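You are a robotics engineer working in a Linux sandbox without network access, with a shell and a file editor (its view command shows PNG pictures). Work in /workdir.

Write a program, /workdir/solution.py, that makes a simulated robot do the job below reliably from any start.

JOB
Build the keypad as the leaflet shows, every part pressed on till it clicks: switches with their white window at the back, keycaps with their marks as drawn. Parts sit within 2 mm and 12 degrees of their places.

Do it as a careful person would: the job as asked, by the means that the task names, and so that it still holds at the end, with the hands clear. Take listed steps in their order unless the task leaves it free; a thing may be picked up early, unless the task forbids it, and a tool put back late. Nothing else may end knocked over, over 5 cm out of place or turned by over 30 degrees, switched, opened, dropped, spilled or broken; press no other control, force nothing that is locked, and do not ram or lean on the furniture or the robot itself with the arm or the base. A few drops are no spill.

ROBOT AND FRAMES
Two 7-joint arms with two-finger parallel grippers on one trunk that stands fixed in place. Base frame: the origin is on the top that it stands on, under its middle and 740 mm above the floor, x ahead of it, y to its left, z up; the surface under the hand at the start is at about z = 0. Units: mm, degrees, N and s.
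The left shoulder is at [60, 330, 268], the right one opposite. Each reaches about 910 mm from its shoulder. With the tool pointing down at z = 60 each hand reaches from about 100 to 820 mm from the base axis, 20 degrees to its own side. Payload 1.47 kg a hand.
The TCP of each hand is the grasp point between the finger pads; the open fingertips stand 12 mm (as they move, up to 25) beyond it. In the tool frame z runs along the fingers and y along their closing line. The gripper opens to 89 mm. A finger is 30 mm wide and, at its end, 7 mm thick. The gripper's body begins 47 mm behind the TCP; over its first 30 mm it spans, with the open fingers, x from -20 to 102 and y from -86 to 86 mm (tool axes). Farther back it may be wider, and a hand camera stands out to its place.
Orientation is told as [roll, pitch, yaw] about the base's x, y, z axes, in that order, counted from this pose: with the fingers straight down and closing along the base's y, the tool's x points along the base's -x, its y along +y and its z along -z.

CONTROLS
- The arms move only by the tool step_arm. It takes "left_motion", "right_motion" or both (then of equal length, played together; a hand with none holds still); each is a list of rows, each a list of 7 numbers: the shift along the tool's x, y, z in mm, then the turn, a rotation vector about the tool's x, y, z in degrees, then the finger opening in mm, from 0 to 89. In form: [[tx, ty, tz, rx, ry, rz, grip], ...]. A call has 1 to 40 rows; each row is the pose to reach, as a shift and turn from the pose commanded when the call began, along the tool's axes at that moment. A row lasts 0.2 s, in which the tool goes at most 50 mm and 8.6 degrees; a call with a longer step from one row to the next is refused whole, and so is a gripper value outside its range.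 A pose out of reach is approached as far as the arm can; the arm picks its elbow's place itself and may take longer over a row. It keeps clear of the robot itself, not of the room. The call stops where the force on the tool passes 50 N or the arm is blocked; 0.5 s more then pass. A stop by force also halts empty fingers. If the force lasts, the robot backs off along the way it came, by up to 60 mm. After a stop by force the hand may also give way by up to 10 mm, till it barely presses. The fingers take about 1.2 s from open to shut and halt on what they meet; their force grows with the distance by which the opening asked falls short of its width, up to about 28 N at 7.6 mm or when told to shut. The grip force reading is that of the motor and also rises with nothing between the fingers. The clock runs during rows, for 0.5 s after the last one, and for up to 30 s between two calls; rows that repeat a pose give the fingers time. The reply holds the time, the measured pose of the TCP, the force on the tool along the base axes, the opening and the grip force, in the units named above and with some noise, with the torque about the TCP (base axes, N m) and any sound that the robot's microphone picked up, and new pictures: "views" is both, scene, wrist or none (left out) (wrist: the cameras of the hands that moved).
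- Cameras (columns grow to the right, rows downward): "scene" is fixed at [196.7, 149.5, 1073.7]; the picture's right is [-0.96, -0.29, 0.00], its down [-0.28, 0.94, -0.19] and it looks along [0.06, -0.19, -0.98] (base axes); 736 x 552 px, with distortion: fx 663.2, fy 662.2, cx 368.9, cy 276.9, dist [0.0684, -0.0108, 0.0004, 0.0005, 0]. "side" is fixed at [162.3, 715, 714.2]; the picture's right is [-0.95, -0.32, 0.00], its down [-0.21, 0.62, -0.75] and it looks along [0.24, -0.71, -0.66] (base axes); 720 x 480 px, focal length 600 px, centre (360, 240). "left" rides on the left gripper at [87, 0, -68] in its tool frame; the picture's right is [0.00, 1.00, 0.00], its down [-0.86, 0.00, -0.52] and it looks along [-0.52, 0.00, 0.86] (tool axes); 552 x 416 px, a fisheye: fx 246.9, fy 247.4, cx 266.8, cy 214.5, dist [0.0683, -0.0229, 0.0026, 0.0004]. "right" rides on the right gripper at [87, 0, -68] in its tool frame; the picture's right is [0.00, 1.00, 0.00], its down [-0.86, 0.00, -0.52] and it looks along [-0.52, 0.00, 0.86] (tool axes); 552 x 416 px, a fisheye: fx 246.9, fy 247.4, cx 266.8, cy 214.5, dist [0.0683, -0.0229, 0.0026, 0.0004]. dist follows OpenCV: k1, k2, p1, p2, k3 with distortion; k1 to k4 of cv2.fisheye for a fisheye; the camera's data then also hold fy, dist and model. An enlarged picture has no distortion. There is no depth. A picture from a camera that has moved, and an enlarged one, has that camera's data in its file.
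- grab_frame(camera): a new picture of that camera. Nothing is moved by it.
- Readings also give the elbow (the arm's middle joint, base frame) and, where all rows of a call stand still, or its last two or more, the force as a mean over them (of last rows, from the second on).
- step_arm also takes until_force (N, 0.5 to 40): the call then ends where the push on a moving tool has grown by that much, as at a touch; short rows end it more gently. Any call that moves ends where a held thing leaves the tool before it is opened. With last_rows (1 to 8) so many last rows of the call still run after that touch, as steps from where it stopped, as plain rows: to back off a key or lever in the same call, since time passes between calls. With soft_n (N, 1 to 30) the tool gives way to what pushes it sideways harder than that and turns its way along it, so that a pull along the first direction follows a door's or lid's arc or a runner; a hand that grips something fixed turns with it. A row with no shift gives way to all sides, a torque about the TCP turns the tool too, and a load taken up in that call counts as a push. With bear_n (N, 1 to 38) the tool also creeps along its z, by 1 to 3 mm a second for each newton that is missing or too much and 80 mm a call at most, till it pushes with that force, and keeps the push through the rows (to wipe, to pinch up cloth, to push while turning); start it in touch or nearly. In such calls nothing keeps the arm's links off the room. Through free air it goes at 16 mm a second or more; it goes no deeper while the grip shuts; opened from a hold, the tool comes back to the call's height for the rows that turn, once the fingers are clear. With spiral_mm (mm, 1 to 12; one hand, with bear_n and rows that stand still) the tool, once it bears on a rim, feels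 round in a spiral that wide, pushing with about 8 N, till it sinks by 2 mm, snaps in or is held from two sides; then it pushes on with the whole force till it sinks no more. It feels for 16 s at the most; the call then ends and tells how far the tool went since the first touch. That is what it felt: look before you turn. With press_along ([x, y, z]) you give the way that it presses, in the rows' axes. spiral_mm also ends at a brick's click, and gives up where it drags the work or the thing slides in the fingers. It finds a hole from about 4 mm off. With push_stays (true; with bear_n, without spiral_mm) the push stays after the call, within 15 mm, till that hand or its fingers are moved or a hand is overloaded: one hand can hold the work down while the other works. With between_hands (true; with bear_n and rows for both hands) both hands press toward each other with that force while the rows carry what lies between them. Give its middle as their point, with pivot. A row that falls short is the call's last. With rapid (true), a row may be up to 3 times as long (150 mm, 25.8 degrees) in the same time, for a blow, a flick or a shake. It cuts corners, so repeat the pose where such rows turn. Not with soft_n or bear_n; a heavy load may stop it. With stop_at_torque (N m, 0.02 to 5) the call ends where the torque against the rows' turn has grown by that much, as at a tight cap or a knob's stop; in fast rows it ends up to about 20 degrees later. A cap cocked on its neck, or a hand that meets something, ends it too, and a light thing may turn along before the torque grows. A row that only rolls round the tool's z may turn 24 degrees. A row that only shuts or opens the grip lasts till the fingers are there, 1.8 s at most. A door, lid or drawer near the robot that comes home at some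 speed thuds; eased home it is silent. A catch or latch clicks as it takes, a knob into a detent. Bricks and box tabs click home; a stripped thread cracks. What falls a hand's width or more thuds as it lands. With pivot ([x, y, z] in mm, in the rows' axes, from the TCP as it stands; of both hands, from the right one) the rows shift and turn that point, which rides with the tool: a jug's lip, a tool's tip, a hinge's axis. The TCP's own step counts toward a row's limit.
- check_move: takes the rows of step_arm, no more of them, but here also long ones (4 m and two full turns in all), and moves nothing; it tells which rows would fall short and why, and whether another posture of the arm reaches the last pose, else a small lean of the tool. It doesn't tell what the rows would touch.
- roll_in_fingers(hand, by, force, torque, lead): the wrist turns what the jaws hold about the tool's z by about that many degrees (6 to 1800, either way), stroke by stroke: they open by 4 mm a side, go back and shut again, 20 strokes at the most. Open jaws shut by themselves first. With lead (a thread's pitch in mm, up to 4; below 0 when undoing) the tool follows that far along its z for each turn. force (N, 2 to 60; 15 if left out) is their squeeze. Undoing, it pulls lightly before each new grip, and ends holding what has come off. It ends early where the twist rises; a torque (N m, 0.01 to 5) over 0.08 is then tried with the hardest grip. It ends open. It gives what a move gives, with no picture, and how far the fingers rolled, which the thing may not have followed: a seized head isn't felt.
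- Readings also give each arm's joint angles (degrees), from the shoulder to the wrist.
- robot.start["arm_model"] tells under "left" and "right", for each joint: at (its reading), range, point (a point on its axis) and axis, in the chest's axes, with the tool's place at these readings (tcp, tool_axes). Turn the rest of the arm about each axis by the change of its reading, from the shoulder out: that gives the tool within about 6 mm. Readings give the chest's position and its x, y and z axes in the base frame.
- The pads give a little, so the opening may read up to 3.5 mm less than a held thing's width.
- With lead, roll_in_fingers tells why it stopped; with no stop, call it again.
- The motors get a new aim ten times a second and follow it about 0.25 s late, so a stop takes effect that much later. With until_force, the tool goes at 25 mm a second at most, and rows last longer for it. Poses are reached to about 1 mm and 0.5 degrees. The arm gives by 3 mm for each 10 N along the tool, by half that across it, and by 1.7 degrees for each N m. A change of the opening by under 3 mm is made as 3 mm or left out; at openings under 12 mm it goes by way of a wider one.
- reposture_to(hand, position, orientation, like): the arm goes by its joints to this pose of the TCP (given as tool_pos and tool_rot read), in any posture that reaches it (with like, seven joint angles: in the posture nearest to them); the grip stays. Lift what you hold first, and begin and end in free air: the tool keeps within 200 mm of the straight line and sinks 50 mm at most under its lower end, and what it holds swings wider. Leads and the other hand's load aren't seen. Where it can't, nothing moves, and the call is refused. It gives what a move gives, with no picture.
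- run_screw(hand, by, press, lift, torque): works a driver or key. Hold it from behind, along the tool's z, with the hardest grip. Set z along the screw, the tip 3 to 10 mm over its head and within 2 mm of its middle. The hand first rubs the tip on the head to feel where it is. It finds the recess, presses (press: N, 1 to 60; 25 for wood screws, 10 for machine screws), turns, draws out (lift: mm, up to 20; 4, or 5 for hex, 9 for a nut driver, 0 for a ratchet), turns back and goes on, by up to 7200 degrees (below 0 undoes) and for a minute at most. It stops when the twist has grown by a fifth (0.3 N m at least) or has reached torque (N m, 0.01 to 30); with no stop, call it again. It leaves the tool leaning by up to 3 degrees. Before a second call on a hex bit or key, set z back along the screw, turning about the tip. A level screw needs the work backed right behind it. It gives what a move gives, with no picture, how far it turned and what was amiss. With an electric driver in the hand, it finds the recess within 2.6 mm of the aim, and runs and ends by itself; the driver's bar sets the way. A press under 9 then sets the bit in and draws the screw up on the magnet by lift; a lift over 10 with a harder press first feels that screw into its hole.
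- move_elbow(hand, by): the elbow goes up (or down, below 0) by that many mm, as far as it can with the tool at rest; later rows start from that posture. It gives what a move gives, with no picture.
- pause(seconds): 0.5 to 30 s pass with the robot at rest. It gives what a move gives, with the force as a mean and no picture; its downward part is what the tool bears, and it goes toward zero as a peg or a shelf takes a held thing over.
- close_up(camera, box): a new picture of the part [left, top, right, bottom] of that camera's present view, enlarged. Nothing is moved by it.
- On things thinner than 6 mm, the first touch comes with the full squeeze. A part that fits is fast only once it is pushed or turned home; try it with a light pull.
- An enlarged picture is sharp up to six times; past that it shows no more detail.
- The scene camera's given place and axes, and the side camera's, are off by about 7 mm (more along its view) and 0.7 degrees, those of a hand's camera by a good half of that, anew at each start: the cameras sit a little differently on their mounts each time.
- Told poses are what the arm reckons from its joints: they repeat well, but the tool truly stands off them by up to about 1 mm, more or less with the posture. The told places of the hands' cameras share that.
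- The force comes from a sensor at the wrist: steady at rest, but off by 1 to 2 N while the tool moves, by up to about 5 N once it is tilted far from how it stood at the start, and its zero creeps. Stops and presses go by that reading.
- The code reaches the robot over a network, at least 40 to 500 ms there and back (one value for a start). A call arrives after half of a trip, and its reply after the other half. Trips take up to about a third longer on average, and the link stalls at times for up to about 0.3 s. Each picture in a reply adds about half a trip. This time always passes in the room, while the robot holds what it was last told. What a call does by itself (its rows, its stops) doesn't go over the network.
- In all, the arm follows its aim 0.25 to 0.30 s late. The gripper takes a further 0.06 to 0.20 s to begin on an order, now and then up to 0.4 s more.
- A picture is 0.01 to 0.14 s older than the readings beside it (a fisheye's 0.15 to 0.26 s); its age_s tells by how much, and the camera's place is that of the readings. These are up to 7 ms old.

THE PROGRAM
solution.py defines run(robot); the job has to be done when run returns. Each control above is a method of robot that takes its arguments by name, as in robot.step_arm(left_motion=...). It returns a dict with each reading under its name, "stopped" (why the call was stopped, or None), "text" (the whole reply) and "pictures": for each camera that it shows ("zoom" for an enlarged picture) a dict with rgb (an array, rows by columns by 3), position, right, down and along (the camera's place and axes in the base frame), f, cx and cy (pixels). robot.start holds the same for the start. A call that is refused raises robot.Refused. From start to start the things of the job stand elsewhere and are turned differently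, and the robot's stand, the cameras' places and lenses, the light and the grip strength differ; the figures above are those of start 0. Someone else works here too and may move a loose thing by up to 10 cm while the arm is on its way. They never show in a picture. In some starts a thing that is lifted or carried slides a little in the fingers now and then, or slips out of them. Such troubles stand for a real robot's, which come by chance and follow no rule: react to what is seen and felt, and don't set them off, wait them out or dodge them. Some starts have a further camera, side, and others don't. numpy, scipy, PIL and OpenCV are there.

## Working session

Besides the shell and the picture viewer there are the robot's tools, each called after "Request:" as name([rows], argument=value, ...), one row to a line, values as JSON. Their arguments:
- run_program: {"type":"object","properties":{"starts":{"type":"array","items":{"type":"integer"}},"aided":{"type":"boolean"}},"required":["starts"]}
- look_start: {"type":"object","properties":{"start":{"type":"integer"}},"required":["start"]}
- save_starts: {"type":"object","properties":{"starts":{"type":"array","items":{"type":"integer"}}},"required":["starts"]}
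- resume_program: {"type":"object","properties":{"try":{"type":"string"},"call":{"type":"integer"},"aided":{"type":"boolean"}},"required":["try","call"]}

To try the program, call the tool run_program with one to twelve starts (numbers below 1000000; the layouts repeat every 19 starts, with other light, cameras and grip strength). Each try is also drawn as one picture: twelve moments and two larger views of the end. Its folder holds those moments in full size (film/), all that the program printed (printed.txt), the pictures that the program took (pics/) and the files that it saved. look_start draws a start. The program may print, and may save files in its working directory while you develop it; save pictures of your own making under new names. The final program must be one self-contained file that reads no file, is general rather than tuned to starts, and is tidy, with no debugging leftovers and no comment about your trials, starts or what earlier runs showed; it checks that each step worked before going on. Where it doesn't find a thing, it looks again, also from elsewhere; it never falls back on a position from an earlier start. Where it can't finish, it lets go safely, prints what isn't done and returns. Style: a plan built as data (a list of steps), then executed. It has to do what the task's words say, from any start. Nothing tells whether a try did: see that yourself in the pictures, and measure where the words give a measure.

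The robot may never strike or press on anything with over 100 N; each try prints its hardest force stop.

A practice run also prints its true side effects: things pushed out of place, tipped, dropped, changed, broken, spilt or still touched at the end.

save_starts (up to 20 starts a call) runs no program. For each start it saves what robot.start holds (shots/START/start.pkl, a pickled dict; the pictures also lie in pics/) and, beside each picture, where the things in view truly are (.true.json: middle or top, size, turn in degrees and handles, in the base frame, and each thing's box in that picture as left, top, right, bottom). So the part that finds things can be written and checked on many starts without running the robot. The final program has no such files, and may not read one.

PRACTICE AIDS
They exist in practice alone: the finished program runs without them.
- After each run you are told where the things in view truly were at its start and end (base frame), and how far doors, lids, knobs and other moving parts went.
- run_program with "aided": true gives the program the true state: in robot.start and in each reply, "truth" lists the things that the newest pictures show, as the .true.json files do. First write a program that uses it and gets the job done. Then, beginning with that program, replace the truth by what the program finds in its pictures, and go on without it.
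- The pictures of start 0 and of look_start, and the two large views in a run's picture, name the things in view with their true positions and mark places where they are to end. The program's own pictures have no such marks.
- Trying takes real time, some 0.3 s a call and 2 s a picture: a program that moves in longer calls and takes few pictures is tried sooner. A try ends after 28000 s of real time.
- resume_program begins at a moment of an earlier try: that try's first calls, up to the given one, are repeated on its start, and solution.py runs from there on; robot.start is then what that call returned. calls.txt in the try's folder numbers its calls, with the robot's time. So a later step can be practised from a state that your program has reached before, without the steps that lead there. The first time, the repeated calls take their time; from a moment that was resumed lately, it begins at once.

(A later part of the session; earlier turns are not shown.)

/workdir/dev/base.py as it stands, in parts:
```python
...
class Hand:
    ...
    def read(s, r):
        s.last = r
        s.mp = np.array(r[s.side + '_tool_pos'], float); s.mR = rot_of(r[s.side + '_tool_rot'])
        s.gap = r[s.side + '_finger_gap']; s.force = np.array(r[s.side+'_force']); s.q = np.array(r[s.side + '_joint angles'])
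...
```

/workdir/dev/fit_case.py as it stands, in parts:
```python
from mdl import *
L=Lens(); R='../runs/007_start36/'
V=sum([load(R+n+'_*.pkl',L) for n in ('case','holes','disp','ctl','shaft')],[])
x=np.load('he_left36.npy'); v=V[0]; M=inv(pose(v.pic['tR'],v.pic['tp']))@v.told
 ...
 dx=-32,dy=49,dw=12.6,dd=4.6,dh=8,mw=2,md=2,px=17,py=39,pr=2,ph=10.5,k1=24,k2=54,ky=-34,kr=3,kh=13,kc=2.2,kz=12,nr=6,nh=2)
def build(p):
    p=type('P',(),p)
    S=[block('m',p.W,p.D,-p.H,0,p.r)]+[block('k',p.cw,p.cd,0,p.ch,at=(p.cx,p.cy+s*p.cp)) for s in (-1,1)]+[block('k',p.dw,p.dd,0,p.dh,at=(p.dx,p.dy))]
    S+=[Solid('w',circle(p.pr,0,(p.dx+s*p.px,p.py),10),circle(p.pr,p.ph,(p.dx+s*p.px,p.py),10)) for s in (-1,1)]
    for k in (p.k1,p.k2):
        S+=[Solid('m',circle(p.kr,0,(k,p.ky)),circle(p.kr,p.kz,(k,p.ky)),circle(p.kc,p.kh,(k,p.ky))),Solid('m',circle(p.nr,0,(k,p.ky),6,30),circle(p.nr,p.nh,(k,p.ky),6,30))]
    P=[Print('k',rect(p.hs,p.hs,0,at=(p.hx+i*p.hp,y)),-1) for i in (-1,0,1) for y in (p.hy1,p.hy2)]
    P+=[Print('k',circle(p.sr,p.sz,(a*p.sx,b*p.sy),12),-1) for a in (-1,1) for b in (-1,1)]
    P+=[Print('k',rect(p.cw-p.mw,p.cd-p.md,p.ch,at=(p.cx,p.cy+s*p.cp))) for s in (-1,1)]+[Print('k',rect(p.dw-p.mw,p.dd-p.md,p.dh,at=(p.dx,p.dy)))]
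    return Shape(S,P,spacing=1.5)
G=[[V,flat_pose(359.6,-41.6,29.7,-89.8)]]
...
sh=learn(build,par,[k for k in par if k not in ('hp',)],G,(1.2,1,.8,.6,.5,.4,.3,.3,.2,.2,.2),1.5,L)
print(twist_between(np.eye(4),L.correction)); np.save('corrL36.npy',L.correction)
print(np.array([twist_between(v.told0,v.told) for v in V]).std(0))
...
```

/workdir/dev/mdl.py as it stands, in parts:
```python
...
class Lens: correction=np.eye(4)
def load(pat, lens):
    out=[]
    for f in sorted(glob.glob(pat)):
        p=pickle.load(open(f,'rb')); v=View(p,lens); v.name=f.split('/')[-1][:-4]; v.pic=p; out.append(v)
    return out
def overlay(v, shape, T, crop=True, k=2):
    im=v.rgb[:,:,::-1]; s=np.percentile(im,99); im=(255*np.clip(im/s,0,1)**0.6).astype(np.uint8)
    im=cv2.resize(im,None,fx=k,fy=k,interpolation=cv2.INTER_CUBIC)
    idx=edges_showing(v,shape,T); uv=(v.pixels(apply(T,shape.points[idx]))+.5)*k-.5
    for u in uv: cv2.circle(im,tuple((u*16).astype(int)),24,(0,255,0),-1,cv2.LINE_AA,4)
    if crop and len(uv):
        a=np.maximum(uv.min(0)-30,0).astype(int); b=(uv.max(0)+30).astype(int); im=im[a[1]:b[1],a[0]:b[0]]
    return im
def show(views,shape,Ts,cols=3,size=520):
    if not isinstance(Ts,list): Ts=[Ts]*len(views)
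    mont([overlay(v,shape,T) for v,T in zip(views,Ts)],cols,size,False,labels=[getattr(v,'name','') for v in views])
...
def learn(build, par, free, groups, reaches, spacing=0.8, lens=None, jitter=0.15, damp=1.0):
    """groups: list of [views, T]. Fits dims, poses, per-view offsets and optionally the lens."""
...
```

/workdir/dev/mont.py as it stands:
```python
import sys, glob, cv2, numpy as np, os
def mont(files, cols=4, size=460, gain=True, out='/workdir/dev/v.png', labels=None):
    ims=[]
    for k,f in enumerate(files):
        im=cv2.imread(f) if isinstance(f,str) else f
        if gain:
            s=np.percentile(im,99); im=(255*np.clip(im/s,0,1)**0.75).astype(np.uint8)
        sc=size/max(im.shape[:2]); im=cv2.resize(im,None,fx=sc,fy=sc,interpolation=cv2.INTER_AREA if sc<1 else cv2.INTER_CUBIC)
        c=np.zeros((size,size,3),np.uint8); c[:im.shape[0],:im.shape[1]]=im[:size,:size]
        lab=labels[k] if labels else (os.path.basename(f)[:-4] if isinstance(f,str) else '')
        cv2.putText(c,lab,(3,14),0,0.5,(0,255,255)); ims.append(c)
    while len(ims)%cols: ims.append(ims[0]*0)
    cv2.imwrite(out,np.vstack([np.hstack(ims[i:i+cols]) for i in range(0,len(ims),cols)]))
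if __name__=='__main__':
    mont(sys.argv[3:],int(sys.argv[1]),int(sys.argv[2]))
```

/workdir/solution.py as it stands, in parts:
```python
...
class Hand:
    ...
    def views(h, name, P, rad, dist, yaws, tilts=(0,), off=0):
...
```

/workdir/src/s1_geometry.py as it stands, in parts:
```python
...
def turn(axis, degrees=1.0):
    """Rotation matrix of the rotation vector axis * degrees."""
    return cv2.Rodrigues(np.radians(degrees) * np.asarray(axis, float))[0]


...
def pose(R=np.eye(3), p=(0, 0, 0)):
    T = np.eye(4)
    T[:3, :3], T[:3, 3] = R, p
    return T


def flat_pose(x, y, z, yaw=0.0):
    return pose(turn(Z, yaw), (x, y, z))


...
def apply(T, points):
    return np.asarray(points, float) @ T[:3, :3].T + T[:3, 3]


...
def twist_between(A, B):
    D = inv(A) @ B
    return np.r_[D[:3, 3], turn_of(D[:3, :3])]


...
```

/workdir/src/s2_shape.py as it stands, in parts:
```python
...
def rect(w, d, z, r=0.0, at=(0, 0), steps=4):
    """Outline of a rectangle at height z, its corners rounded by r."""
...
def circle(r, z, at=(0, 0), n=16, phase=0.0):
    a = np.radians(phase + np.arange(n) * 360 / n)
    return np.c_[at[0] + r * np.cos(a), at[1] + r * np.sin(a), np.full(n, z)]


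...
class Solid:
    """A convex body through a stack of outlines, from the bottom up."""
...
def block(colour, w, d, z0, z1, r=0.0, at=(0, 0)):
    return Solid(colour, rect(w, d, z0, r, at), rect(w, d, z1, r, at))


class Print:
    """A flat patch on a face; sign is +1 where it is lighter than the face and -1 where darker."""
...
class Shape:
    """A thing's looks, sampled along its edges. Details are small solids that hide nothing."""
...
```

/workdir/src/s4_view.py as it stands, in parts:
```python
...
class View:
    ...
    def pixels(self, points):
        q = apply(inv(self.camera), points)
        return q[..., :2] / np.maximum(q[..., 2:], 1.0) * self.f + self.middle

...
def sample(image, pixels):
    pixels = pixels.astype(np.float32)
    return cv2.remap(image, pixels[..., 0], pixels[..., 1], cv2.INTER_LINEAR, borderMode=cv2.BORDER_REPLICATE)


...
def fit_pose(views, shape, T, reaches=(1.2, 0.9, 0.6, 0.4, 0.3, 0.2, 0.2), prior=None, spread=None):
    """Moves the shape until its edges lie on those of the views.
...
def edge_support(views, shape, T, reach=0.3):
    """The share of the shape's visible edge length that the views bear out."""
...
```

Request:
run_program(starts=[7,12,1], aided=true)

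```text
start 7: the program ran to its end; ended at 172 s after 131 calls; force stops 0; side effects: none; picture: runs/008_start7/film.png
truly, at the start (base frame, mm): keypad case middle [302.0, -26.0, 26.0], turned 17.0 degrees; key switch middle [289.0, 287.0, 8.0], turned 11.0 degrees; key switch middle [287.0, 160.0, 19.0], turned 0.0 degrees; key switch middle [287.0, 110.0, 19.0], turned 0.0 degrees; key switch middle [395.0, 217.0, 17.0], turned 128.0 degrees; key switch middle [357.0, 160.0, 19.0], turned 0.0 degrees; key switch middle [357.0, 110.0, 19.0], turned 0.0 degrees; red keycap middle [388.0, -252.0, 13.0], turned 84.0 degrees; white keycap middle [255.0, -161.0, 13.0], turned 72.0 degrees; blue keycap middle [389.0, -310.0, 13.0], turned -84.0 degrees; yellow keycap middle [295.0, -311.0, 13.0], turned 51.0 degrees; grey keycap middle [396.0, -220.0, 13.0], turned -95.0 degrees; green keycap middle [232.0, -289.0, 13.0], turned 175.0 degrees; knurled knob middle [479.0, -126.0, 16.0], turned 170.0 degrees; knurled knob middle [474.0, -306.0, 16.0], turned 59.0 degrees; controller module middle [404.0, 299.0, 5.0], turned -174.0 degrees
truly, at the end (base frame, mm): keypad case middle [302.0, -26.0, 26.0], turned 17.0 degrees; key switch middle [289.0, 287.0, 8.0], turned 11.0 degrees; key switch middle [287.0, 160.0, 19.0], turned 0.0 degrees; key switch middle [287.0, 110.0, 19.0], turned 0.0 degrees; key switch middle [395.0, 217.0, 17.0], turned 128.0 degrees; key switch middle [357.0, 160.0, 19.0], turned 0.0 degrees; key switch middle [357.0, 110.0, 19.0], turned 0.0 degrees; red keycap middle [388.0, -252.0, 13.0], turned 84.0 degrees; white keycap middle [255.0, -161.0, 13.0], turned 72.0 degrees; blue keycap middle [389.0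, -310.0, 13.0], turned -84.0 degrees; yellow keycap middle [295.0, -311.0, 13.0], turned 51.0 degrees; grey keycap middle [396.0, -220.0, 13.0], turned -95.0 degrees; green keycap middle [232.0, -289.0, 13.0], turned 175.0 degrees; knurled knob middle [479.0, -126.0, 16.0], turned 170.0 degrees; knurled knob middle [474.0, -306.0, 16.0], turned 59.0 degrees; controller module middle [404.0, 299.0, 5.0], turned -174.0 degrees
oled 90 -35 [ 375. -159.   60.] it found no way there; nothing moved
key1 0 -35 [277. 287.  56.] it found no way there; nothing moved

start 12: the program ran to its end; ended at 163 s after 119 calls; force stops 0; side effects: pressed on wallx- with the arm or base; picture: runs/008_start12/film.png
truly, at the start (base frame, mm): keypad case middle [380.0, 27.0, 26.0], turned 99.0 degrees; key switch middle [277.0, 368.0, 8.0], turned -179.0 degrees; key switch middle [285.0, 215.0, 19.0], turned 0.0 degrees; key switch middle [247.0, 140.0, 17.0], turned -56.0 degrees; key switch middle [409.0, 232.0, 17.0], turned 11.0 degrees; key switch middle [355.0, 215.0, 19.0], turned 0.0 degrees; key switch middle [391.0, 168.0, 17.0], turned 87.0 degrees; red keycap middle [340.0, -195.0, 13.0], turned -90.0 degrees; white keycap middle [298.0, -129.0, 13.0], turned 54.0 degrees; blue keycap middle [335.0, -277.0, 13.0], turned -70.0 degrees; yellow keycap middle [196.0, -268.0, 8.0], turned -73.0 degrees; grey keycap middle [340.0, -140.0, 13.0], turned -90.0 degrees; green keycap middle [254.0, -204.0, 13.0], turned 1.0 degrees; knurled knob middle [387.0, -130.0, 16.0], turned -115.0 degrees; knurled knob middle [388.0, -281.0, 16.0], turned -71.0 degrees; controller module middle [326.0, 330.0, 14.0], turned -64.0 degrees
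truly, at the end (base frame, mm): keypad case middle [380.0, 27.0, 26.0], turned 99.0 degrees; key switch middle [277.0, 368.0, 8.0], turned -179.0 degrees; key switch middle [285.0, 215.0, 19.0], turned 0.0 degrees; key switch middle [247.0, 140.0, 17.0], turned -56.0 degrees; key switch middle [409.0, 232.0, 17.0], turned 11.0 degrees; key switch middle [355.0, 215.0, 19.0], turned 0.0 degrees; key switch middle [391.0, 168.0, 17.0], turned 87.0 degrees; red keycap middle [340.0, -195.0, 13.0], turned -90.0 degrees; white keycap middle [298.0, -129.0, 13.0], turned 54.0 degrees; blue keycap middle [335.0, -277.0, 13.0], turned -70.0 degrees; yellow keycap middle [196.0, -268.0, 8.0], turned -73.0 degrees; grey keycap middle [340.0, -140.0, 13.0], turned -90.0 degrees; green keycap middle [254.0, -204.0, 13.0], turned 1.0 degrees; knurled knob middle [387.0, -130.0, 16.0], turned -115.0 degrees; knurled knob middle [388.0, -281.0, 16.0], turned -71.0 degrees; controller module middle [326.0, 330.0, 14.0], turned -64.0 degrees
key1 0 -35 [265. 368.  56.] it found no way there; nothing moved
STOP stopped in row 1 (right hand): the arm was blocked (forearm on something outside); the commanded pose is now the measured one
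yellow10 180 0 [ 183. -268.   63.] it found no way there; nothing moved
yellow10 -90 0 [ 196. -281.   63.] it found no way there; nothing moved
yellow10 90 -35 [ 196. -280.   56.] it found no way there; nothing moved

start 1: the program ran to its end; ended at 198 s after 123 calls; force stops 0; side effects: none; picture: runs/008_start1/film.png
truly, at the start (base frame, mm): keypad case middle [249.0, -1.0, 26.0], turned -36.0 degrees; key switch middle [248.0, 370.0, 8.0], turned 90.0 degrees; key switch middle [183.0, 228.0, 17.0], turned 0.0 degrees; key switch middle [179.0, 128.0, 17.0], turned -11.0 degrees; key switch middle [343.0, 294.0, 17.0], turned 54.0 degrees; key switch middle [346.0, 218.0, 17.0], turned -91.0 degrees; key switch middle [360.0, 169.0, 17.0], turned -71.0 degrees; red keycap middle [290.0, -195.0, 13.0], turned -90.0 degrees; white keycap middle [209.0, -149.0, 13.0], turned -83.0 degrees; blue keycap middle [290.0, -250.0, 13.0], turned -90.0 degrees; yellow keycap middle [176.0, -226.0, 13.0], turned 24.0 degrees; grey keycap middle [290.0, -140.0, 13.0], turned -90.0 degrees; green keycap middle [230.0, -195.0, 13.0], turned -90.0 degrees; knurled knob middle [410.0, -205.0, 16.0], turned 178.0 degrees; knurled knob middle [373.0, -324.0, 10.0], turned 12.0 degrees; controller module middle [442.0, 271.0, 14.0], turned 39.0 degrees
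truly, at the end (base frame, mm): keypad case middle [249.0, -1.0, 26.0], turned -36.0 degrees; key switch middle [248.0, 370.0, 8.0], turned 90.0 degrees; key switch middle [183.0, 228.0, 17.0], turned 0.0 degrees; key switch middle [179.0, 128.0, 17.0], turned -11.0 degrees; key switch middle [343.0, 294.0, 17.0], turned 54.0 degrees; key switch middle [346.0, 218.0, 17.0], turned -91.0 degrees; key switch middle [360.0, 169.0, 17.0], turned -71.0 degrees; red keycap middle [290.0, -195.0, 13.0], turned -90.0 degrees; white keycap middle [209.0, -149.0, 13.0], turned -83.0 degrees; blue keycap middle [290.0, -250.0, 13.0], turned -90.0 degrees; yellow keycap middle [176.0, -226.0, 13.0], turned 24.0 degrees; grey keycap middle [290.0, -140.0, 13.0], turned -90.0 degrees; green keycap middle [230.0, -195.0, 13.0], turned -90.0 degrees; knurled knob middle [410.0, -205.0, 16.0], turned 178.0 degrees; knurled knob middle [373.0, -324.0, 10.0], turned 12.0 degrees; controller module middle [442.0, 271.0, 14.0], turned 39.0 degrees
key1 0 -35 [236. 370.  56.] it found no way there; nothing moved
red 180 30 [ 252. -195.   68.] it found no way there; nothing moved
```

```bash
cd /workdir; for d in runs/00[89]* runs/010*; do echo $d; ls -l --time-style=full-iso $d/*.pkl | awk '{print $7,$9}' | sort | sed -n '1p;$p'; ls $d/*.pkl | sed 's/.*\///; s/_.*//' | uniq -c | tr '\n' ' '; done
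```

```text
runs/008_start1
05:14:27.253471575 runs/008_start1/caseL_0_0_0.pkl
05:15:37.116967389 runs/008_start1/red_180_0_0.pkl
      6 caseL       6 caseR       8 key1       6 knurled14       3 red runs/008_start12
05:14:27.345165711 runs/008_start12/caseL_0_0_0.pkl
05:15:27.295397184 runs/008_start12/red_180_30_0.pkl
      6 caseL       6 caseR       8 key1       4 red       3 yellow10 runs/008_start7
05:14:26.438245550 runs/008_start7/caseL_0_0_0.pkl
05:15:30.215026394 runs/008_start7/controller15_90_0_31.pkl
      6 caseL       9 controller15       8 key1       8 oled runs/010*ls: cannot access 'runs/010*/*.pkl': No such file or directory
ls: cannot access 'runs/010*/*.pkl': No such file or directory
```

```bash
cd /workdir/runs; python3 ../dev/mont.py 4 420 008_start7/oled_{0_0_0,180_0_0,0_-35_0,180_-35_0,-90_-35_0,90_0_31}.png 008_start7/controller15_{0_-35_0,90_-35_0,90_0_31}.png 008_start7/key1_{90_-35_0,180_-35_0,-90_-35_0}.png; cp ../dev/v.png ../dev/v1.png; ls 008_start12/{yellow,key}*.png 008_start1/{kn,key}*.png | tr '\n' ' '; python3 ../dev/mont.py 4 420 008_start12/key1_{90_0_31,90_-35_0,180_0_0}.png 008_start12/yellow10*.png 008_start1/key1_{90_0_31,90_-35_0,-90_-35_0}.png 008_start1/knurled14_{0_0_0,90_-35_0,180_-35_0}.png
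```

```text
008_start1/key1_-90_-35_0.png 008_start1/key1_-90_0_0.png 008_start1/key1_0_0_0.png 008_start1/key1_180_-35_0.png 008_start1/key1_180_0_0.png 008_start1/key1_90_-35_0.png 008_start1/key1_90_0_0.png 008_start1/key1_90_0_31.png 008_start1/knurled14_-90_0_0.png 008_start1/knurled14_0_0_0.png 008_start1/knurled14_180_-35_0.png 008_start1/knurled14_180_0_0.png 008_start1/knurled14_90_-35_0.png 008_start1/knurled14_90_0_0.png 008_start12/key1_-90_-35_0.png 008_start12/key1_-90_0_0.png 008_start12/key1_0_0_0.png 008_start12/key1_180_-35_0.png 008_start12/key1_180_0_0.png 008_start12/key1_90_-35_0.png 008_start12/key1_90_0_0.png 008_start12/key1_90_0_31.png 008_start12/yellow10_0_0_0.png 008_start12/yellow10_180_-35_0.png 008_start12/yellow10_90_0_0.png 
```

View /workdir/dev/v1.png

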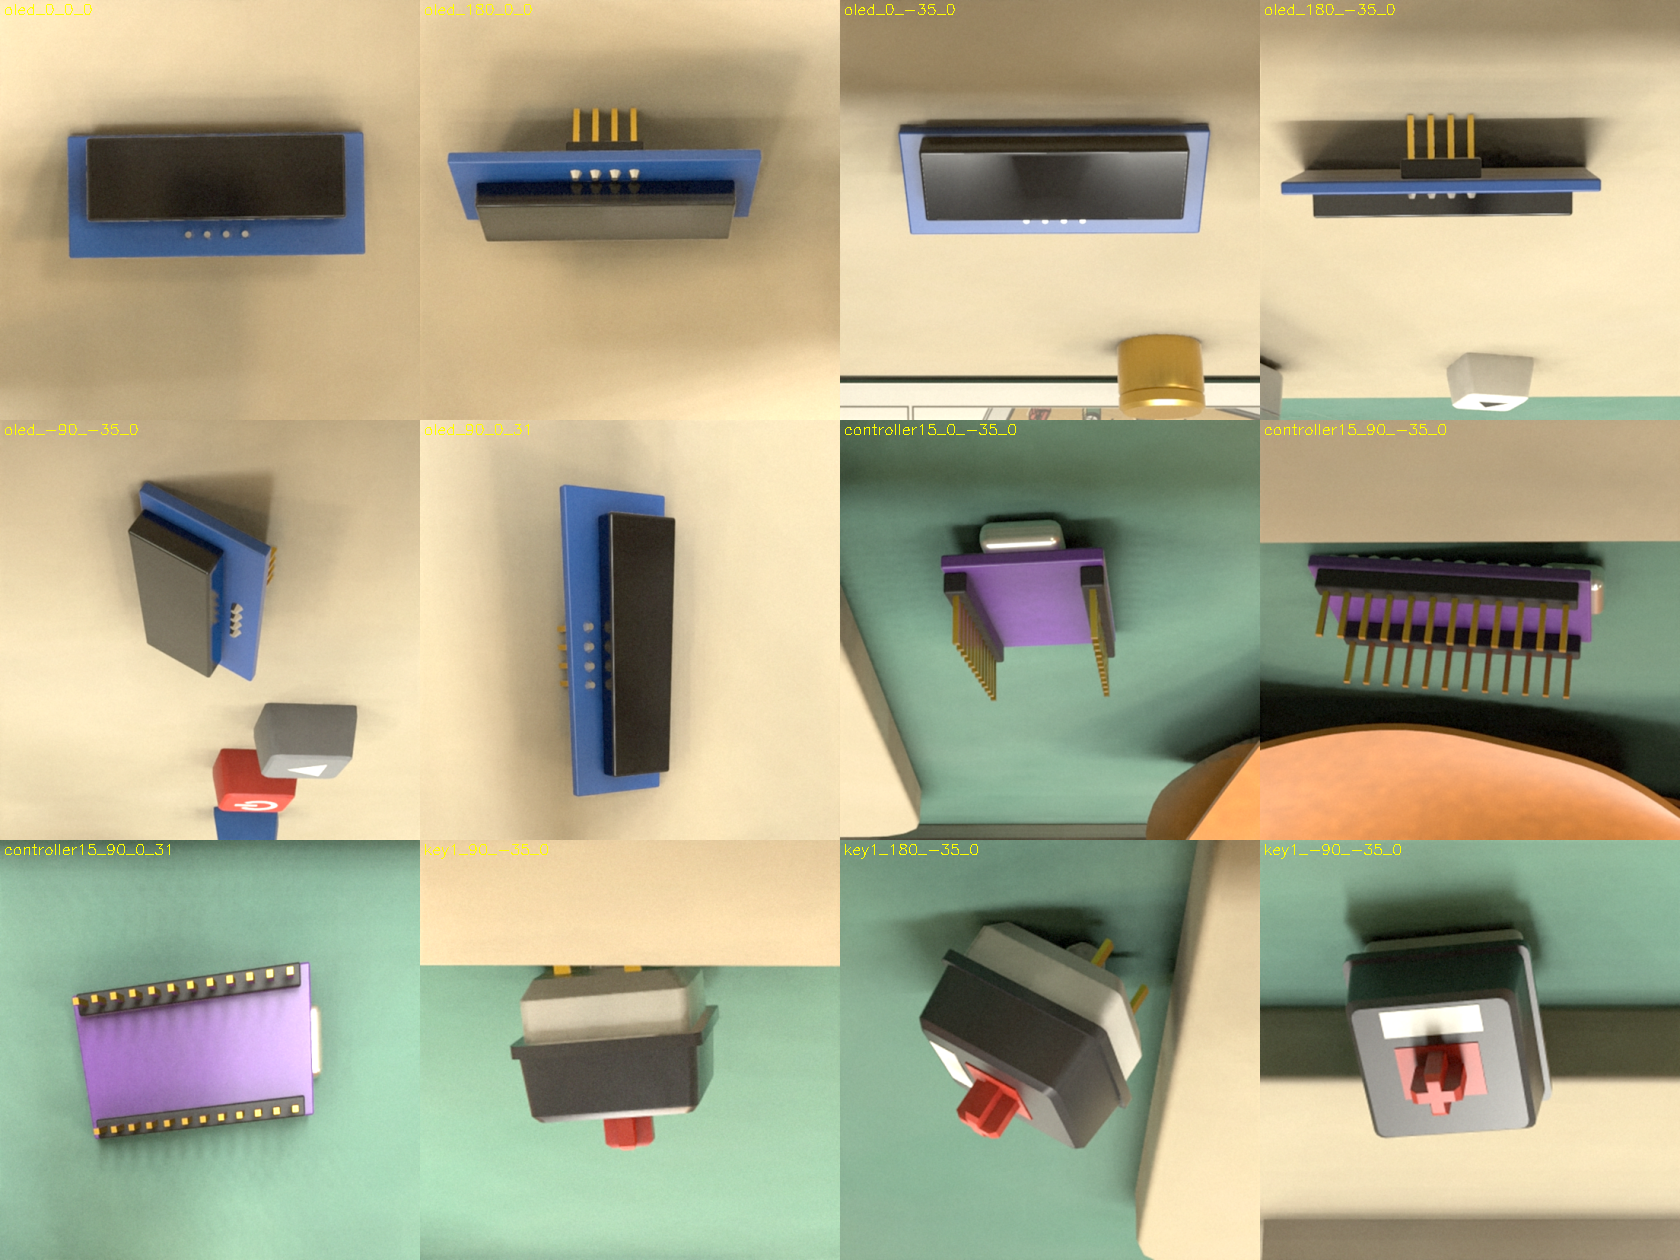

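View /workdir/dev/v.png

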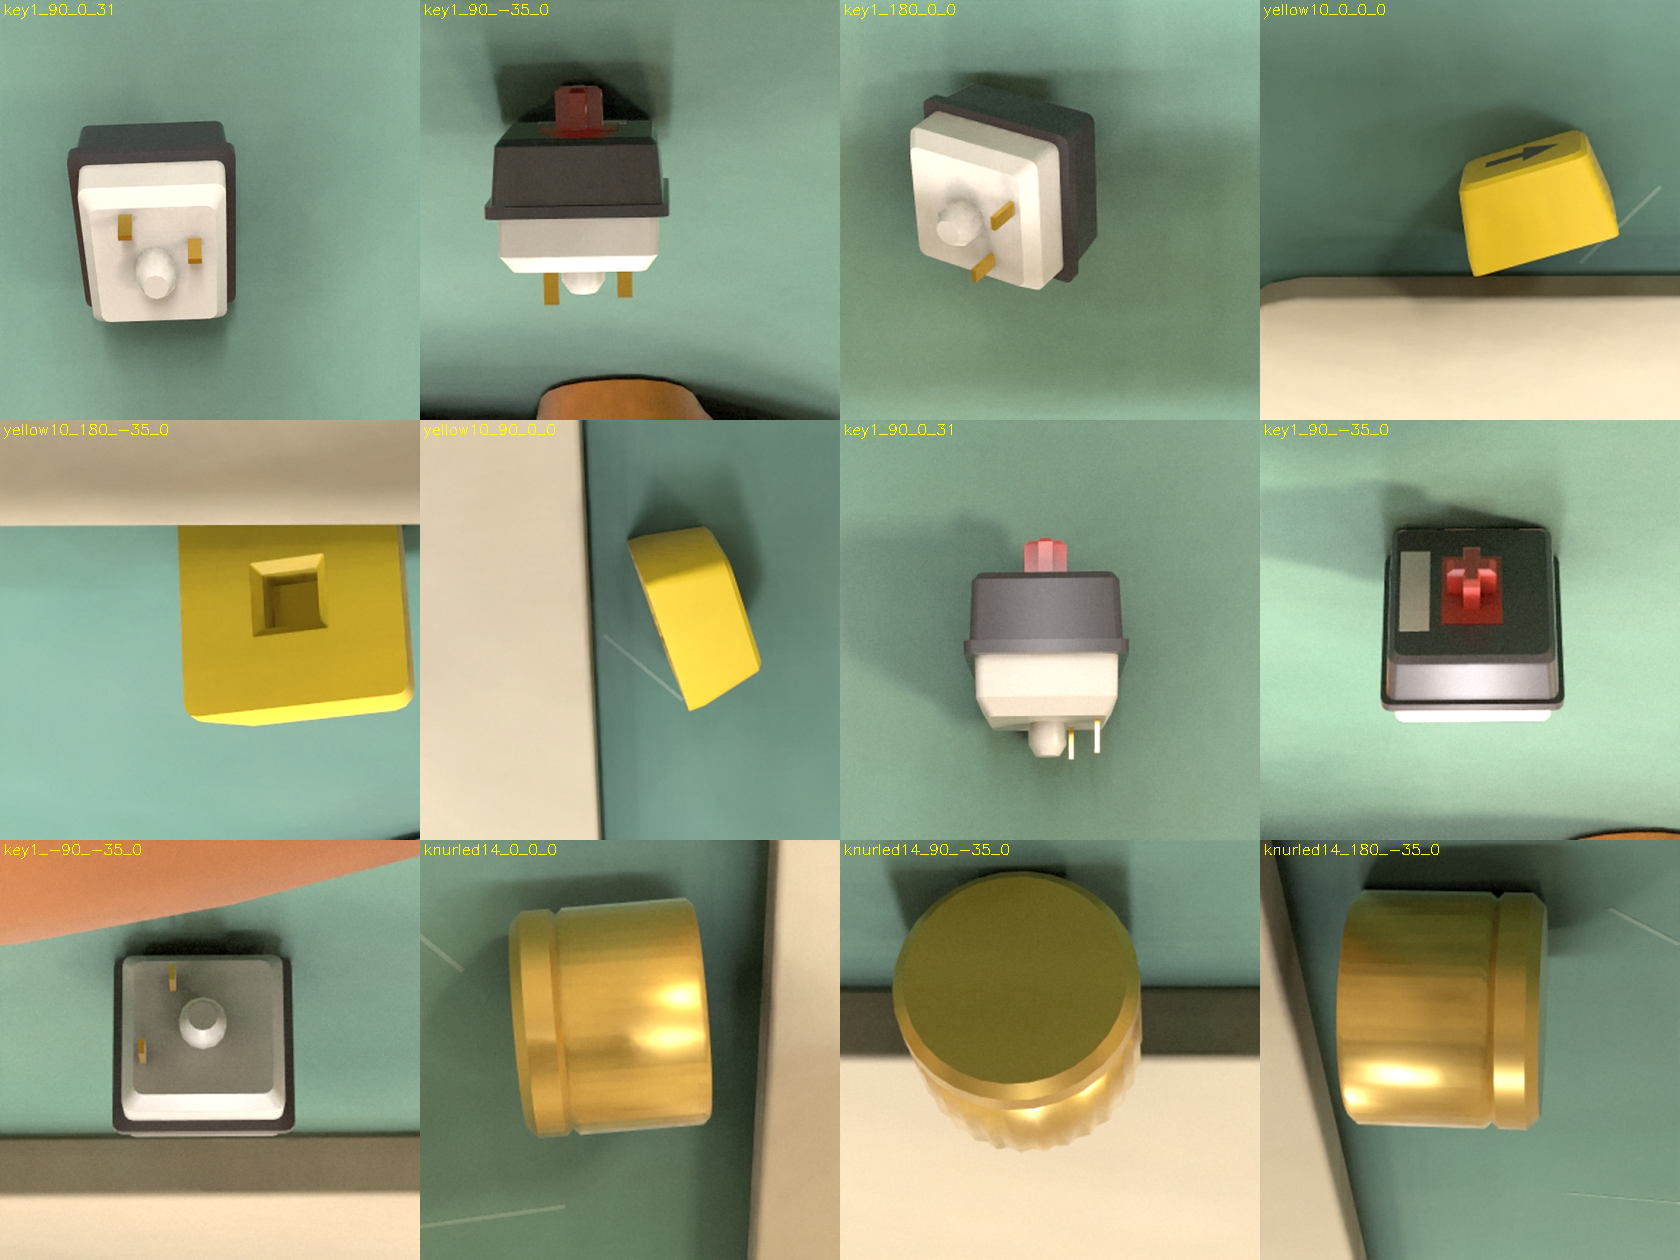

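```bash
cd /workdir/dev
cat > fit_parts.py <<'EOF'
from mdl import *
import fit_case_model as fc
from scipy.spatial.transform import Rotation as Rot
def P_(p): return type('P',(),p)
def switch(p):
    p=P_(p)
    S=[Solid('pale',rect(p.lb,p.lb,-p.lz,p.lr),rect(p.lw,p.lw,-p.lc,p.lr),rect(p.lw,p.lw,0,p.lr)),
       block('black',p.fw,p.fw,0,p.fz,p.fr),
       Solid('black',rect(p.h0,p.h0,p.fz,p.hr),rect(p.h1,p.h1,p.hz1,p.hr),rect(p.h2,p.h2,p.hz2,p.hr-.3)),
       Solid('pale',circle(p.pr0,-p.pz0,n=12),circle(p.pr,-p.pz1,n=12),circle(p.pr,-p.lz,n=12)),
       block('red',p.sw,p.st,p.hz2,p.sz),block('red',p.st,p.sw,p.hz2,p.sz)]
    D=[block('gold',p.nw,p.nt,-p.nz,-p.lz,at=a) for a in ((p.n1x,p.n1y),(p.n2x,p.n2y))]
    return Shape(S,[Print('red',rect(p.rw,p.rd,p.rz)),Print('white',rect(p.ww,p.wd,p.wz,at=(0,p.wy)),1)],D)
sw=dict(lb=11.9,lz=5,lr=.8,lw=13.9,lc=3.5,fw=15.6,fz=1,fr=.8,h0=14.6,h1=13.6,h2=13,hz1=5.7,hz2=6.1,hr=1.2,pr0=1.3,pr=2,pz0=8.3,pz1=7.3,sw=4,st=1.2,sz=9.8,nw=1.3,nt=.4,nz=8.3,n1x=3.81,n1y=-2.54,n2x=-2.54,n2y=-5.08,rw=6.6,rd=5.2,rz=6.2,ww=7.5,wd=2.5,wz=6.2,wy=4.6)
def cap(p):
    p=P_(p); return Shape([Solid('c',rect(p.b,p.b,0,p.br),rect(p.m,p.m,p.mz,p.mr),rect(p.t,p.t,p.tz,p.tr))],[Print('c',rect(p.hw,p.hw,0)[::-1])])
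cp=dict(b=18,br=1.3,m=15.2,mz=9.4,mr=2,t=14,tz=10,tr=2,hw=6)
def knob(p):
    p=P_(p); c=lambda r,z:circle(r,z,n=32)
    return Shape([Solid('k',c(p.r,0),c(p.r,p.z1)),Solid('k',c(p.g,p.z2),c(p.r2,p.z3),c(p.r2,p.z4),c(p.r3,p.z5))])
kp=dict(r=10,z1=12.3,g=9.5,z2=12.7,r2=10,z3=13.2,z4=15,r3=9,z5=16)
def ctl(p):
    p=P_(p)
    chip=circle(p.cr,p.t,(p.cx,0),4); 
    S=[block('purple',p.L,p.W,0,p.t),block('steel',p.ul,p.uw,p.t,p.uz,1,(p.ux,0)),Solid('black',chip,chip+[0,0,p.cz])]+[block('black',p.hl,p.hw,-p.hz,0,at=(0,s*7.62)) for s in (-1,1)]
    D=[block('gold',p.pw,p.pw,-p.pz,-p.hz,at=((i-5.5)*2.54,s*7.62)) for s in (-1,1) for i in range(12)]
    return Shape(S,[Print('steel',rect(p.xw,p.xd,p.xz,at=(p.xx,0)))],D)
ct=dict(L=33,W=18,t=1.6,ul=7.5,uw=9,uz=4.7,ux=13.7,cr=4.3,cx=-2,cz=.9,hl=30.5,hw=2.5,hz=2.5,pw=.64,pz=8.5,xw=3.2,xd=5,xz=2,xx=-11)
def disp(p):
    p=P_(p)
    S=[block('blue',p.L,p.W,0,p.t),block('black',p.gl,p.gw,p.t,p.gz,at=(0,p.gy)),block('black',p.hl,p.hw,-p.hz,0,at=(0,p.hy))]
    D=[block('gold',p.pw,p.pw,-p.pz,-p.hz,at=((i-1.5)*2.54,p.hy)) for i in range(4)]
    return Shape(S,[],D)
dp=dict(L=38,W=16,t=1.4,gl=32,gw=10.5,gz=4.6,gy=-1.5,hl=10.2,hw=2.5,hz=2.5,hy=5.5,pw=.64,pz=8.5)
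def calib(run,name,T):
    L=Lens(); V=load(f'../runs/{run}/{name}_*.pkl',L); sh=fc.build(fc.par); G=[[V,T]]
    import io,contextlib
    with contextlib.redirect_stdout(io.StringIO()): learn(fc.build,fc.par,[],G,(6,5,4,3,3,2,2,1.5,1,.7,.5,.3,.3),1.5,L)
    print(run,name,twist_between(np.eye(4),L.correction),G[0][1][:3,3],round(edge_support(V,sh,G[0][1]),2)); return L.correction
def lens(c): L=Lens(); L.correction=c; return L
def search(V,sh,c,Rs):
    out=[]
    for R in Rs:
        T=pose(R,np.array(c)-R@sh.centre); T=fit_pose(V[:9:2],sh,T,(2,1.6,1.2,.9,.6,.4)); out.append((edge_support(V,sh,T,.5),T))
    out.sort(key=lambda a:-a[0]); print(np.array([a[0] for a in out[:5]])); return out[0][1]
if __name__=='__main__':
    C={'L36':np.load('corrL36.npy')}
    for k,run,n,T in (('L7','008_start7','caseL',flat_pose(302,-26,30,17)),('L12','008_start12','caseL',flat_pose(380,27,30,99)),('R12','008_start12','caseR',flat_pose(380,27,30,99)),('L1','008_start1','caseL',flat_pose(249,-1,30,-36)),('R1','008_start1','caseR',flat_pose(249,-1,30,-36))):
        C[k]=calib(run,n,T)
    pickle.dump(C,open('corr.pkl','wb'))
EOF
python3 - <<'EOF'
s=open('/workdir/dev/fit_case.py').read()
b=s[s.index('def build'):s.index('G=[[')]
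open('/workdir/dev/fit_case_model.py','w').write("from mdl import *\npar={'W': 149.32, 'D': 127.22, 'r': 5.91, 'H': 20.11, 'hx': -31.94, 'hp': 19.05, 'hy1': 1.99, 'hy2': -40.9, 'hs': 14.5, 'sx': 67.96, 'sy': 56.97, 'sr': 2.39, 'sz': 0.35, 'cx': 40.01, 'cy': 30.02, 'cp': 7.62, 'cw': 33.03, 'cd': 4.75, 'ch': 8.61, 'dx': -31.94, 'dy': 49.01, 'dw': 12.73, 'dd': 4.75, 'dh': 8.7, 'mw': 2.0, 'md': 1.64, 'px': 17.01, 'py': 39.03, 'pr': 2.01, 'ph': 11.24, 'k1': 24.03, 'k2': 54.03, 'ky': -33.98, 'kr': 3.05, 'kh': 13.1, 'kc': 2.17, 'kz': 12.08, 'nr': 6.02, 'nh': 2.32}\n"+b)
EOF
time python3 fit_parts.py
cat > fp2.py <<'EOF'
from fit_parts import *
C=pickle.load(open('corr.pkl','rb')); R7='../runs/007_start36/'; R8='../runs/008_start'
def tilts(t,n=12,spin=(0,90,180,270)): return [turn(Z,a)@turn(X,t)@turn(Z,s) for a in np.arange(n)*360/n for s in spin]
def two(V,sh,c,t,n=12):
    T=search(V,sh,c,tilts(t,n,(0,)))
    return search(V,sh,apply(T,sh.centre),[T[:3,:3]@turn(Z,s) for s in (0,90,180,270)])
sh=switch(sw); G=[]
for pat,k,c,t in ((R7+'sw_*.pkl','L36',(222,147,17),0),(R8+'7/key1_*.pkl','L7',(289,287,8),33),(R8+'12/key1_*.pkl','L12',(277,368,8),148),(R8+'1/key1_*.pkl','L1',(248,370,8),99)):
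    V=load(pat,lens(C[k])); G.append([V,two(V,sh,c,t)])
sh=learn(switch,sw,list(sw),G,(.7,.6,.5,.4,.4,.3,.3,.2,.2,.2,.15,.15))
pickle.dump([g[1] for g in G],open('swT.pkl','wb'))
sel=[(0,1),(0,4),(1,3),(2,5),(2,7),(3,0),(3,5),(3,7)]
show([G[a][0][b] for a,b in sel],sh,[G[a][1] for a,b in sel],4,400)
EOF
time python3 fp2.py
```

```text
008_start7 caseL [ 0.79  0.04  3.86  0.32 -0.14  0.32] [300.59 -27.6   29.01] 0.73
008_start12 caseL [ 4.11 -0.14 -2.46 -0.06 -0.23  0.65] [378.39  26.99  29.09] 0.75
008_start12 caseR [-5.53  3.94  1.9   0.38  0.15 -0.7 ] [380.01  28.48  32.19] 0.42
008_start1 caseL [ 0.72  1.37 -0.02 -0.03 -0.13  0.42] [251.05  -0.23  29.42] 0.74
008_start1 caseR [ 0.99  2.1   2.72 -0.11 -0.11 -0.46] [248.34  -1.67  29.86] 0.71
[0.85 0.79 0.77 0.77 0.77]
[0.85 0.79 0.77 0.77]
[0.6  0.55 0.48 0.47 0.43]
[0.77 0.73 0.72 0.71]
[0.64 0.47 0.43 0.43 0.41]
[0.76 0.71 0.7  0.69]
[0.74 0.64 0.47 0.47 0.45]
[0.79 0.73 0.73 0.72]
{'lb': 11.62, 'lz': 5.0, 'lr': 0.84, 'lw': 13.62, 'lc': 3.52, 'fw': 15.63, 'fz': 1.03, 'fr': 0.88, 'h0': 14.64, 'h1': 13.8, 'h2': 12.8, 'hz1': 5.99, 'hz2': 6.62, 'hr': 0.94, 'pr0': 1.22, 'pr': 1.94, 'pz0': 7.99, 'pz1': 6.98, 'sw': 4.05, 'st': 1.28, 'sz': 10.28, 'nw': 1.27, 'nt': 0.48, 'nz': 8.0, 'n1x': 3.79, 'n1y': -2.5, 'n2x': -2.5, 'n2y': -4.99, 'rw': 6.89, 'rd': 5.1, 'rz': 6.82, 'ww': 8.11, 'wd': 2.51, 'wz': 6.73, 'wy': 4.79}
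 pose [222.8  146.68  15.85] -112.07 0.1 support 0.861
 pose [287.25 285.48   6.57] 10.72 33.05 support 0.847
 pose [275.78 368.82   8.9 ] -178.8 147.62 support 0.776
 pose [249.29 370.77   7.44] 90.44 98.68 support 0.819
real	0m6.677s
user	0m6.565s
sys	0m0.219s

real	0m17.530s
user	0m19.087s
sys	0m0.541s
```

View /workdir/dev/v.png

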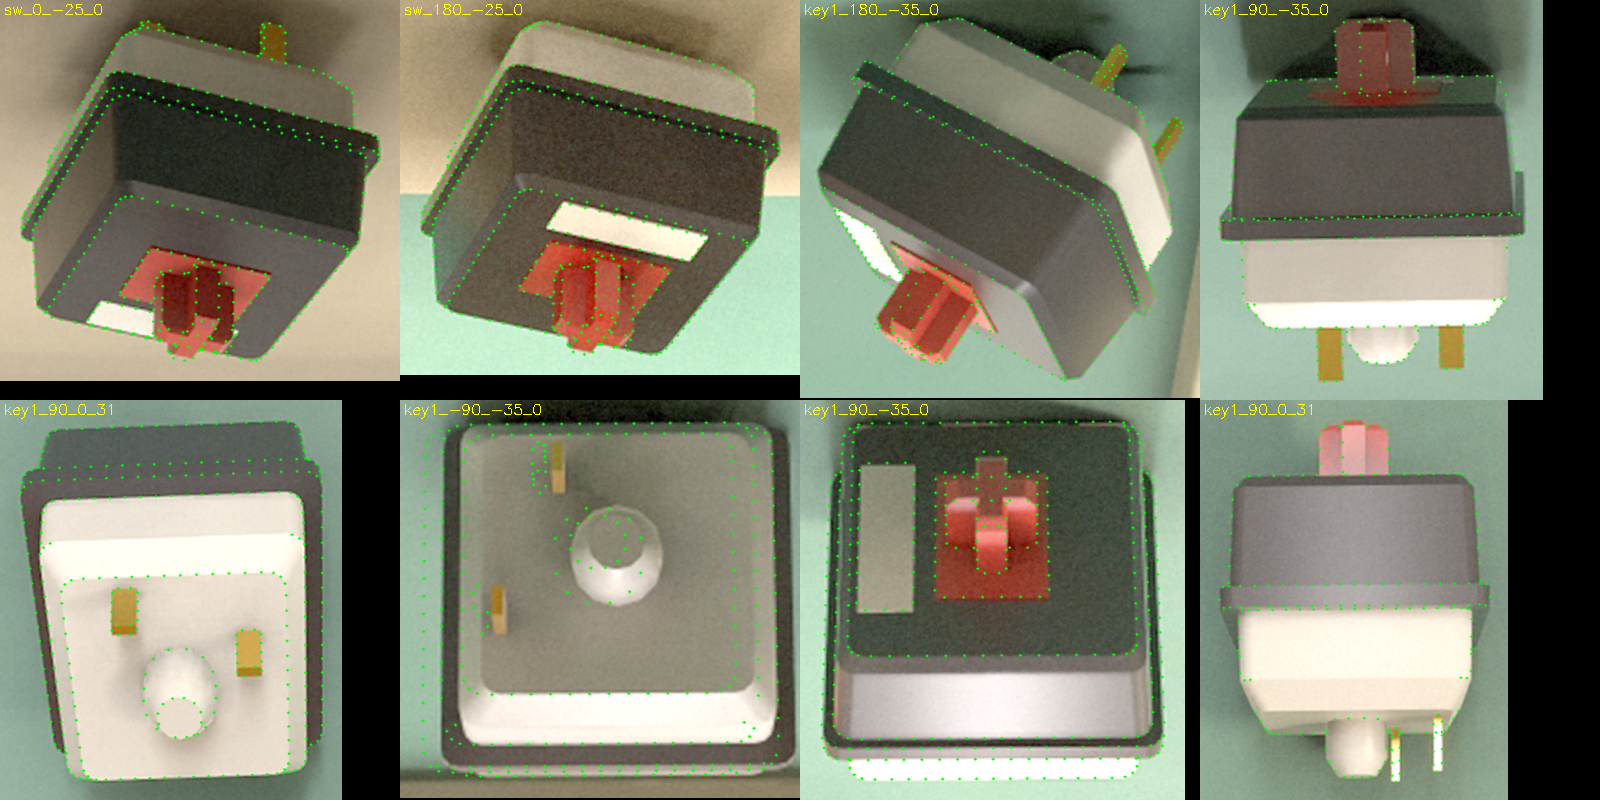

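```bash
cd /workdir/dev; cat > fp3.py <<'EOF'
from fit_parts import *
C=pickle.load(open('corr.pkl','rb')); R7='../runs/007_start36/'; R8='../runs/008_start'
Rs=(1,.8,.7,.6,.5,.4,.4,.3,.3,.2,.2,.2,.15,.15); ims=[]
sh=ctl(ct); V=load(R7+'ctrl_*.pkl',lens(C['L36'])); G=[[V,search(V,sh,(388.5,267,14),[turn(Z,46)])]]
V=load(R8+'7/controller15_*.pkl',lens(C['L7'])); G.append([V,search(V,sh,(403,297.5,6),[turn(Z,-174)@turn(Y,a)@turn(X,180) for a in (-7,7)])])
sh=learn(ctl,ct,list(ct),G,Rs); ims+=[overlay(G[a][0][b],sh,G[a][1]) for a,b in ((0,0),(0,5),(1,2),(1,6))]
sh=disp(dp); V=load(R8+'7/oled_*.pkl',lens(C['L7'])); G=[[V,search(V,sh,(x,y,14),[turn(Z,-90)@turn(X,a) for a in (35,)])] for x,y in ((374,-157),(377,-157),(371,-157))]
G=[max(G,key=lambda g:edge_support(V,sh,g[1]))]
sh=learn(disp,dp,list(dp),G,(1.5,1.2)+Rs); ims+=[overlay(V[b],sh,G[0][1]) for b in (0,3,4,5)]
# right camera of run 36 is calibrated on the caps
L=Lens(); sh=cap(cp); G=[]; N=(('white',260,-134,95),('blue',425,-276,-47),('yellow',292,-326,143),('grey',359,-146,26),('green',254,-252,-1))
for n,x,y,a in N: G.append([load(R7+n+'_*.pkl',L),flat_pose(x,y,8,a)])
learn(cap,cp,[],G,(5,4,3,3,2,2,1.5,1,.7,.5),lens=L)
V=load(R8+'1/red_*.pkl',lens(C['R1'])); G.append([V,search(V,sh,(289.5,-195.5,13),[turn(Z,-90)])])
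sh=learn(cap,cp,[k for k in cp if k!='hw'],G,Rs,lens=L); ims+=[overlay(G[a][0][b],sh,G[a][1]) for a,b in ((0,0),(1,1))]
tops=[]
for V,T in G:
    v=V[-1]; g=np.arange(-8,8,.04)+.02; A,B=np.meshgrid(g,-g); im=sample(v.rgb,v.pixels(apply(T,np.stack([A,B,A*0+cp['tz']],-1))))[:,:,::-1].copy()
    im=(255*np.clip(im/np.percentile(im,99),0,1)).astype(np.uint8)
    for t in range(0,400,25):
        for s in range(0,400,25): cv2.circle(im,(t,s),2 if t==200 or s==200 else 1,(255,0,255),-1)
    tops.append(im)
mont(tops,3,400,False,'v1.png')
sh=knob(kp); V=load(R7+'knob_*.pkl',L); G=[[V,search(V,sh,(474,-157,16),[np.eye(3)])]]
V=load(R8+'1/knurled14_*.pkl',lens(C['R1'])); G.append([V,search(V,sh,(372.5,-324.5,10),[turn(Z,a)@turn(X,87) for a in range(0,360,30)])])
sh=learn(knob,kp,list(kp),G,Rs); ims+=[overlay(G[a][0][b],sh,G[a][1]) for a,b in ((0,1),(1,2))]
mont(ims,4,400,False)
EOF
time python3 fp3.py
```

```text
[0.8]
[0.86 0.67]
{'L': 32.8, 'W': 17.81, 't': 1.6, 'ul': 6.37, 'uw': 8.59, 'uz': 4.5, 'ux': 13.96, 'cr': 4.99, 'cx': -3.02, 'cz': 0.97, 'hl': 30.38, 'hw': 2.52, 'hz': 2.31, 'pw': 0.72, 'pz': 7.97, 'xw': 3.1, 'xd': 3.1, 'xz': 2.57, 'xx': -12.01}
 pose [388.31 266.42  15.73] 45.76 0.12 support 0.878
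 pose [403.07 297.87   2.64] -174.13 173.23 support 0.885
[0.49]
[0.48]
[0.38]
{'L': 38.55, 'W': 16.75, 't': -0.25, 'gl': 33.75, 'gw': 10.86, 'gz': 2.63, 'gy': -3.05, 'hl': 10.45, 'hw': 5.72, 'hz': 1.74, 'hy': 4.76, 'pw': 0.0, 'pz': 9.23}
 pose [ 373.65 -156.03   15.38] -89.52 32.8 support 0.496
{'b': 18.0, 'br': 1.3, 'm': 15.2, 'mz': 9.4, 'mr': 2.0, 't': 14.0, 'tz': 10.0, 'tr': 2.0, 'hw': 6.0}
 pose [ 259.49 -132.55    6.24] 95.06 2.45 support 0.697
 pose [ 424.36 -275.18    6.7 ] -47.16 1.11 support 0.723
 pose [ 291.83 -325.12    6.61] 143.43 1.5 support 0.668
 pose [ 358.45 -145.39    6.2 ] 25.92 2.34 support 0.615
 pose [ 253.26 -251.18    6.21] -0.99 1.26 support 0.716
[0.67]
{'b': 18.32, 'br': 0.89, 'm': 15.95, 'mz': 9.67, 'mr': 1.81, 't': 15.87, 'tz': 9.68, 'tr': 1.72, 'hw': 6.0}
 pose [ 259.54 -133.1     7.05] 95.17 0.25 support 0.829
 pose [ 424.41 -275.67    7.08] -47.21 0.28 support 0.906
 pose [ 291.87 -325.65    6.95] 143.46 0.2 support 0.87
 pose [ 358.44 -145.67    7.2 ] 26.02 0.03 support 0.718
 pose [ 253.27 -251.58    7.01] -0.92 0.21 support 0.872
 pose [ 289.54 -195.56    8.15] -89.66 0.42 support 0.826
[0.75]
[0.69 0.57 0.45 0.43 0.43]
{'r': 10.03, 'z1': 12.44, 'g': 10.04, 'z2': 12.44, 'r2': 10.06, 'z3': 13.34, 'z4': 14.9, 'r3': 9.04, 'z5': 15.94}
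 pose [ 473.68 -156.14    6.84] -3.56 0.14 support 0.786
 pose [ 372.21 -316.74    9.23] 4.03 87.04 support 0.775
real	0m23.713s
user	0m29.178s
sys	0m0.688s
```

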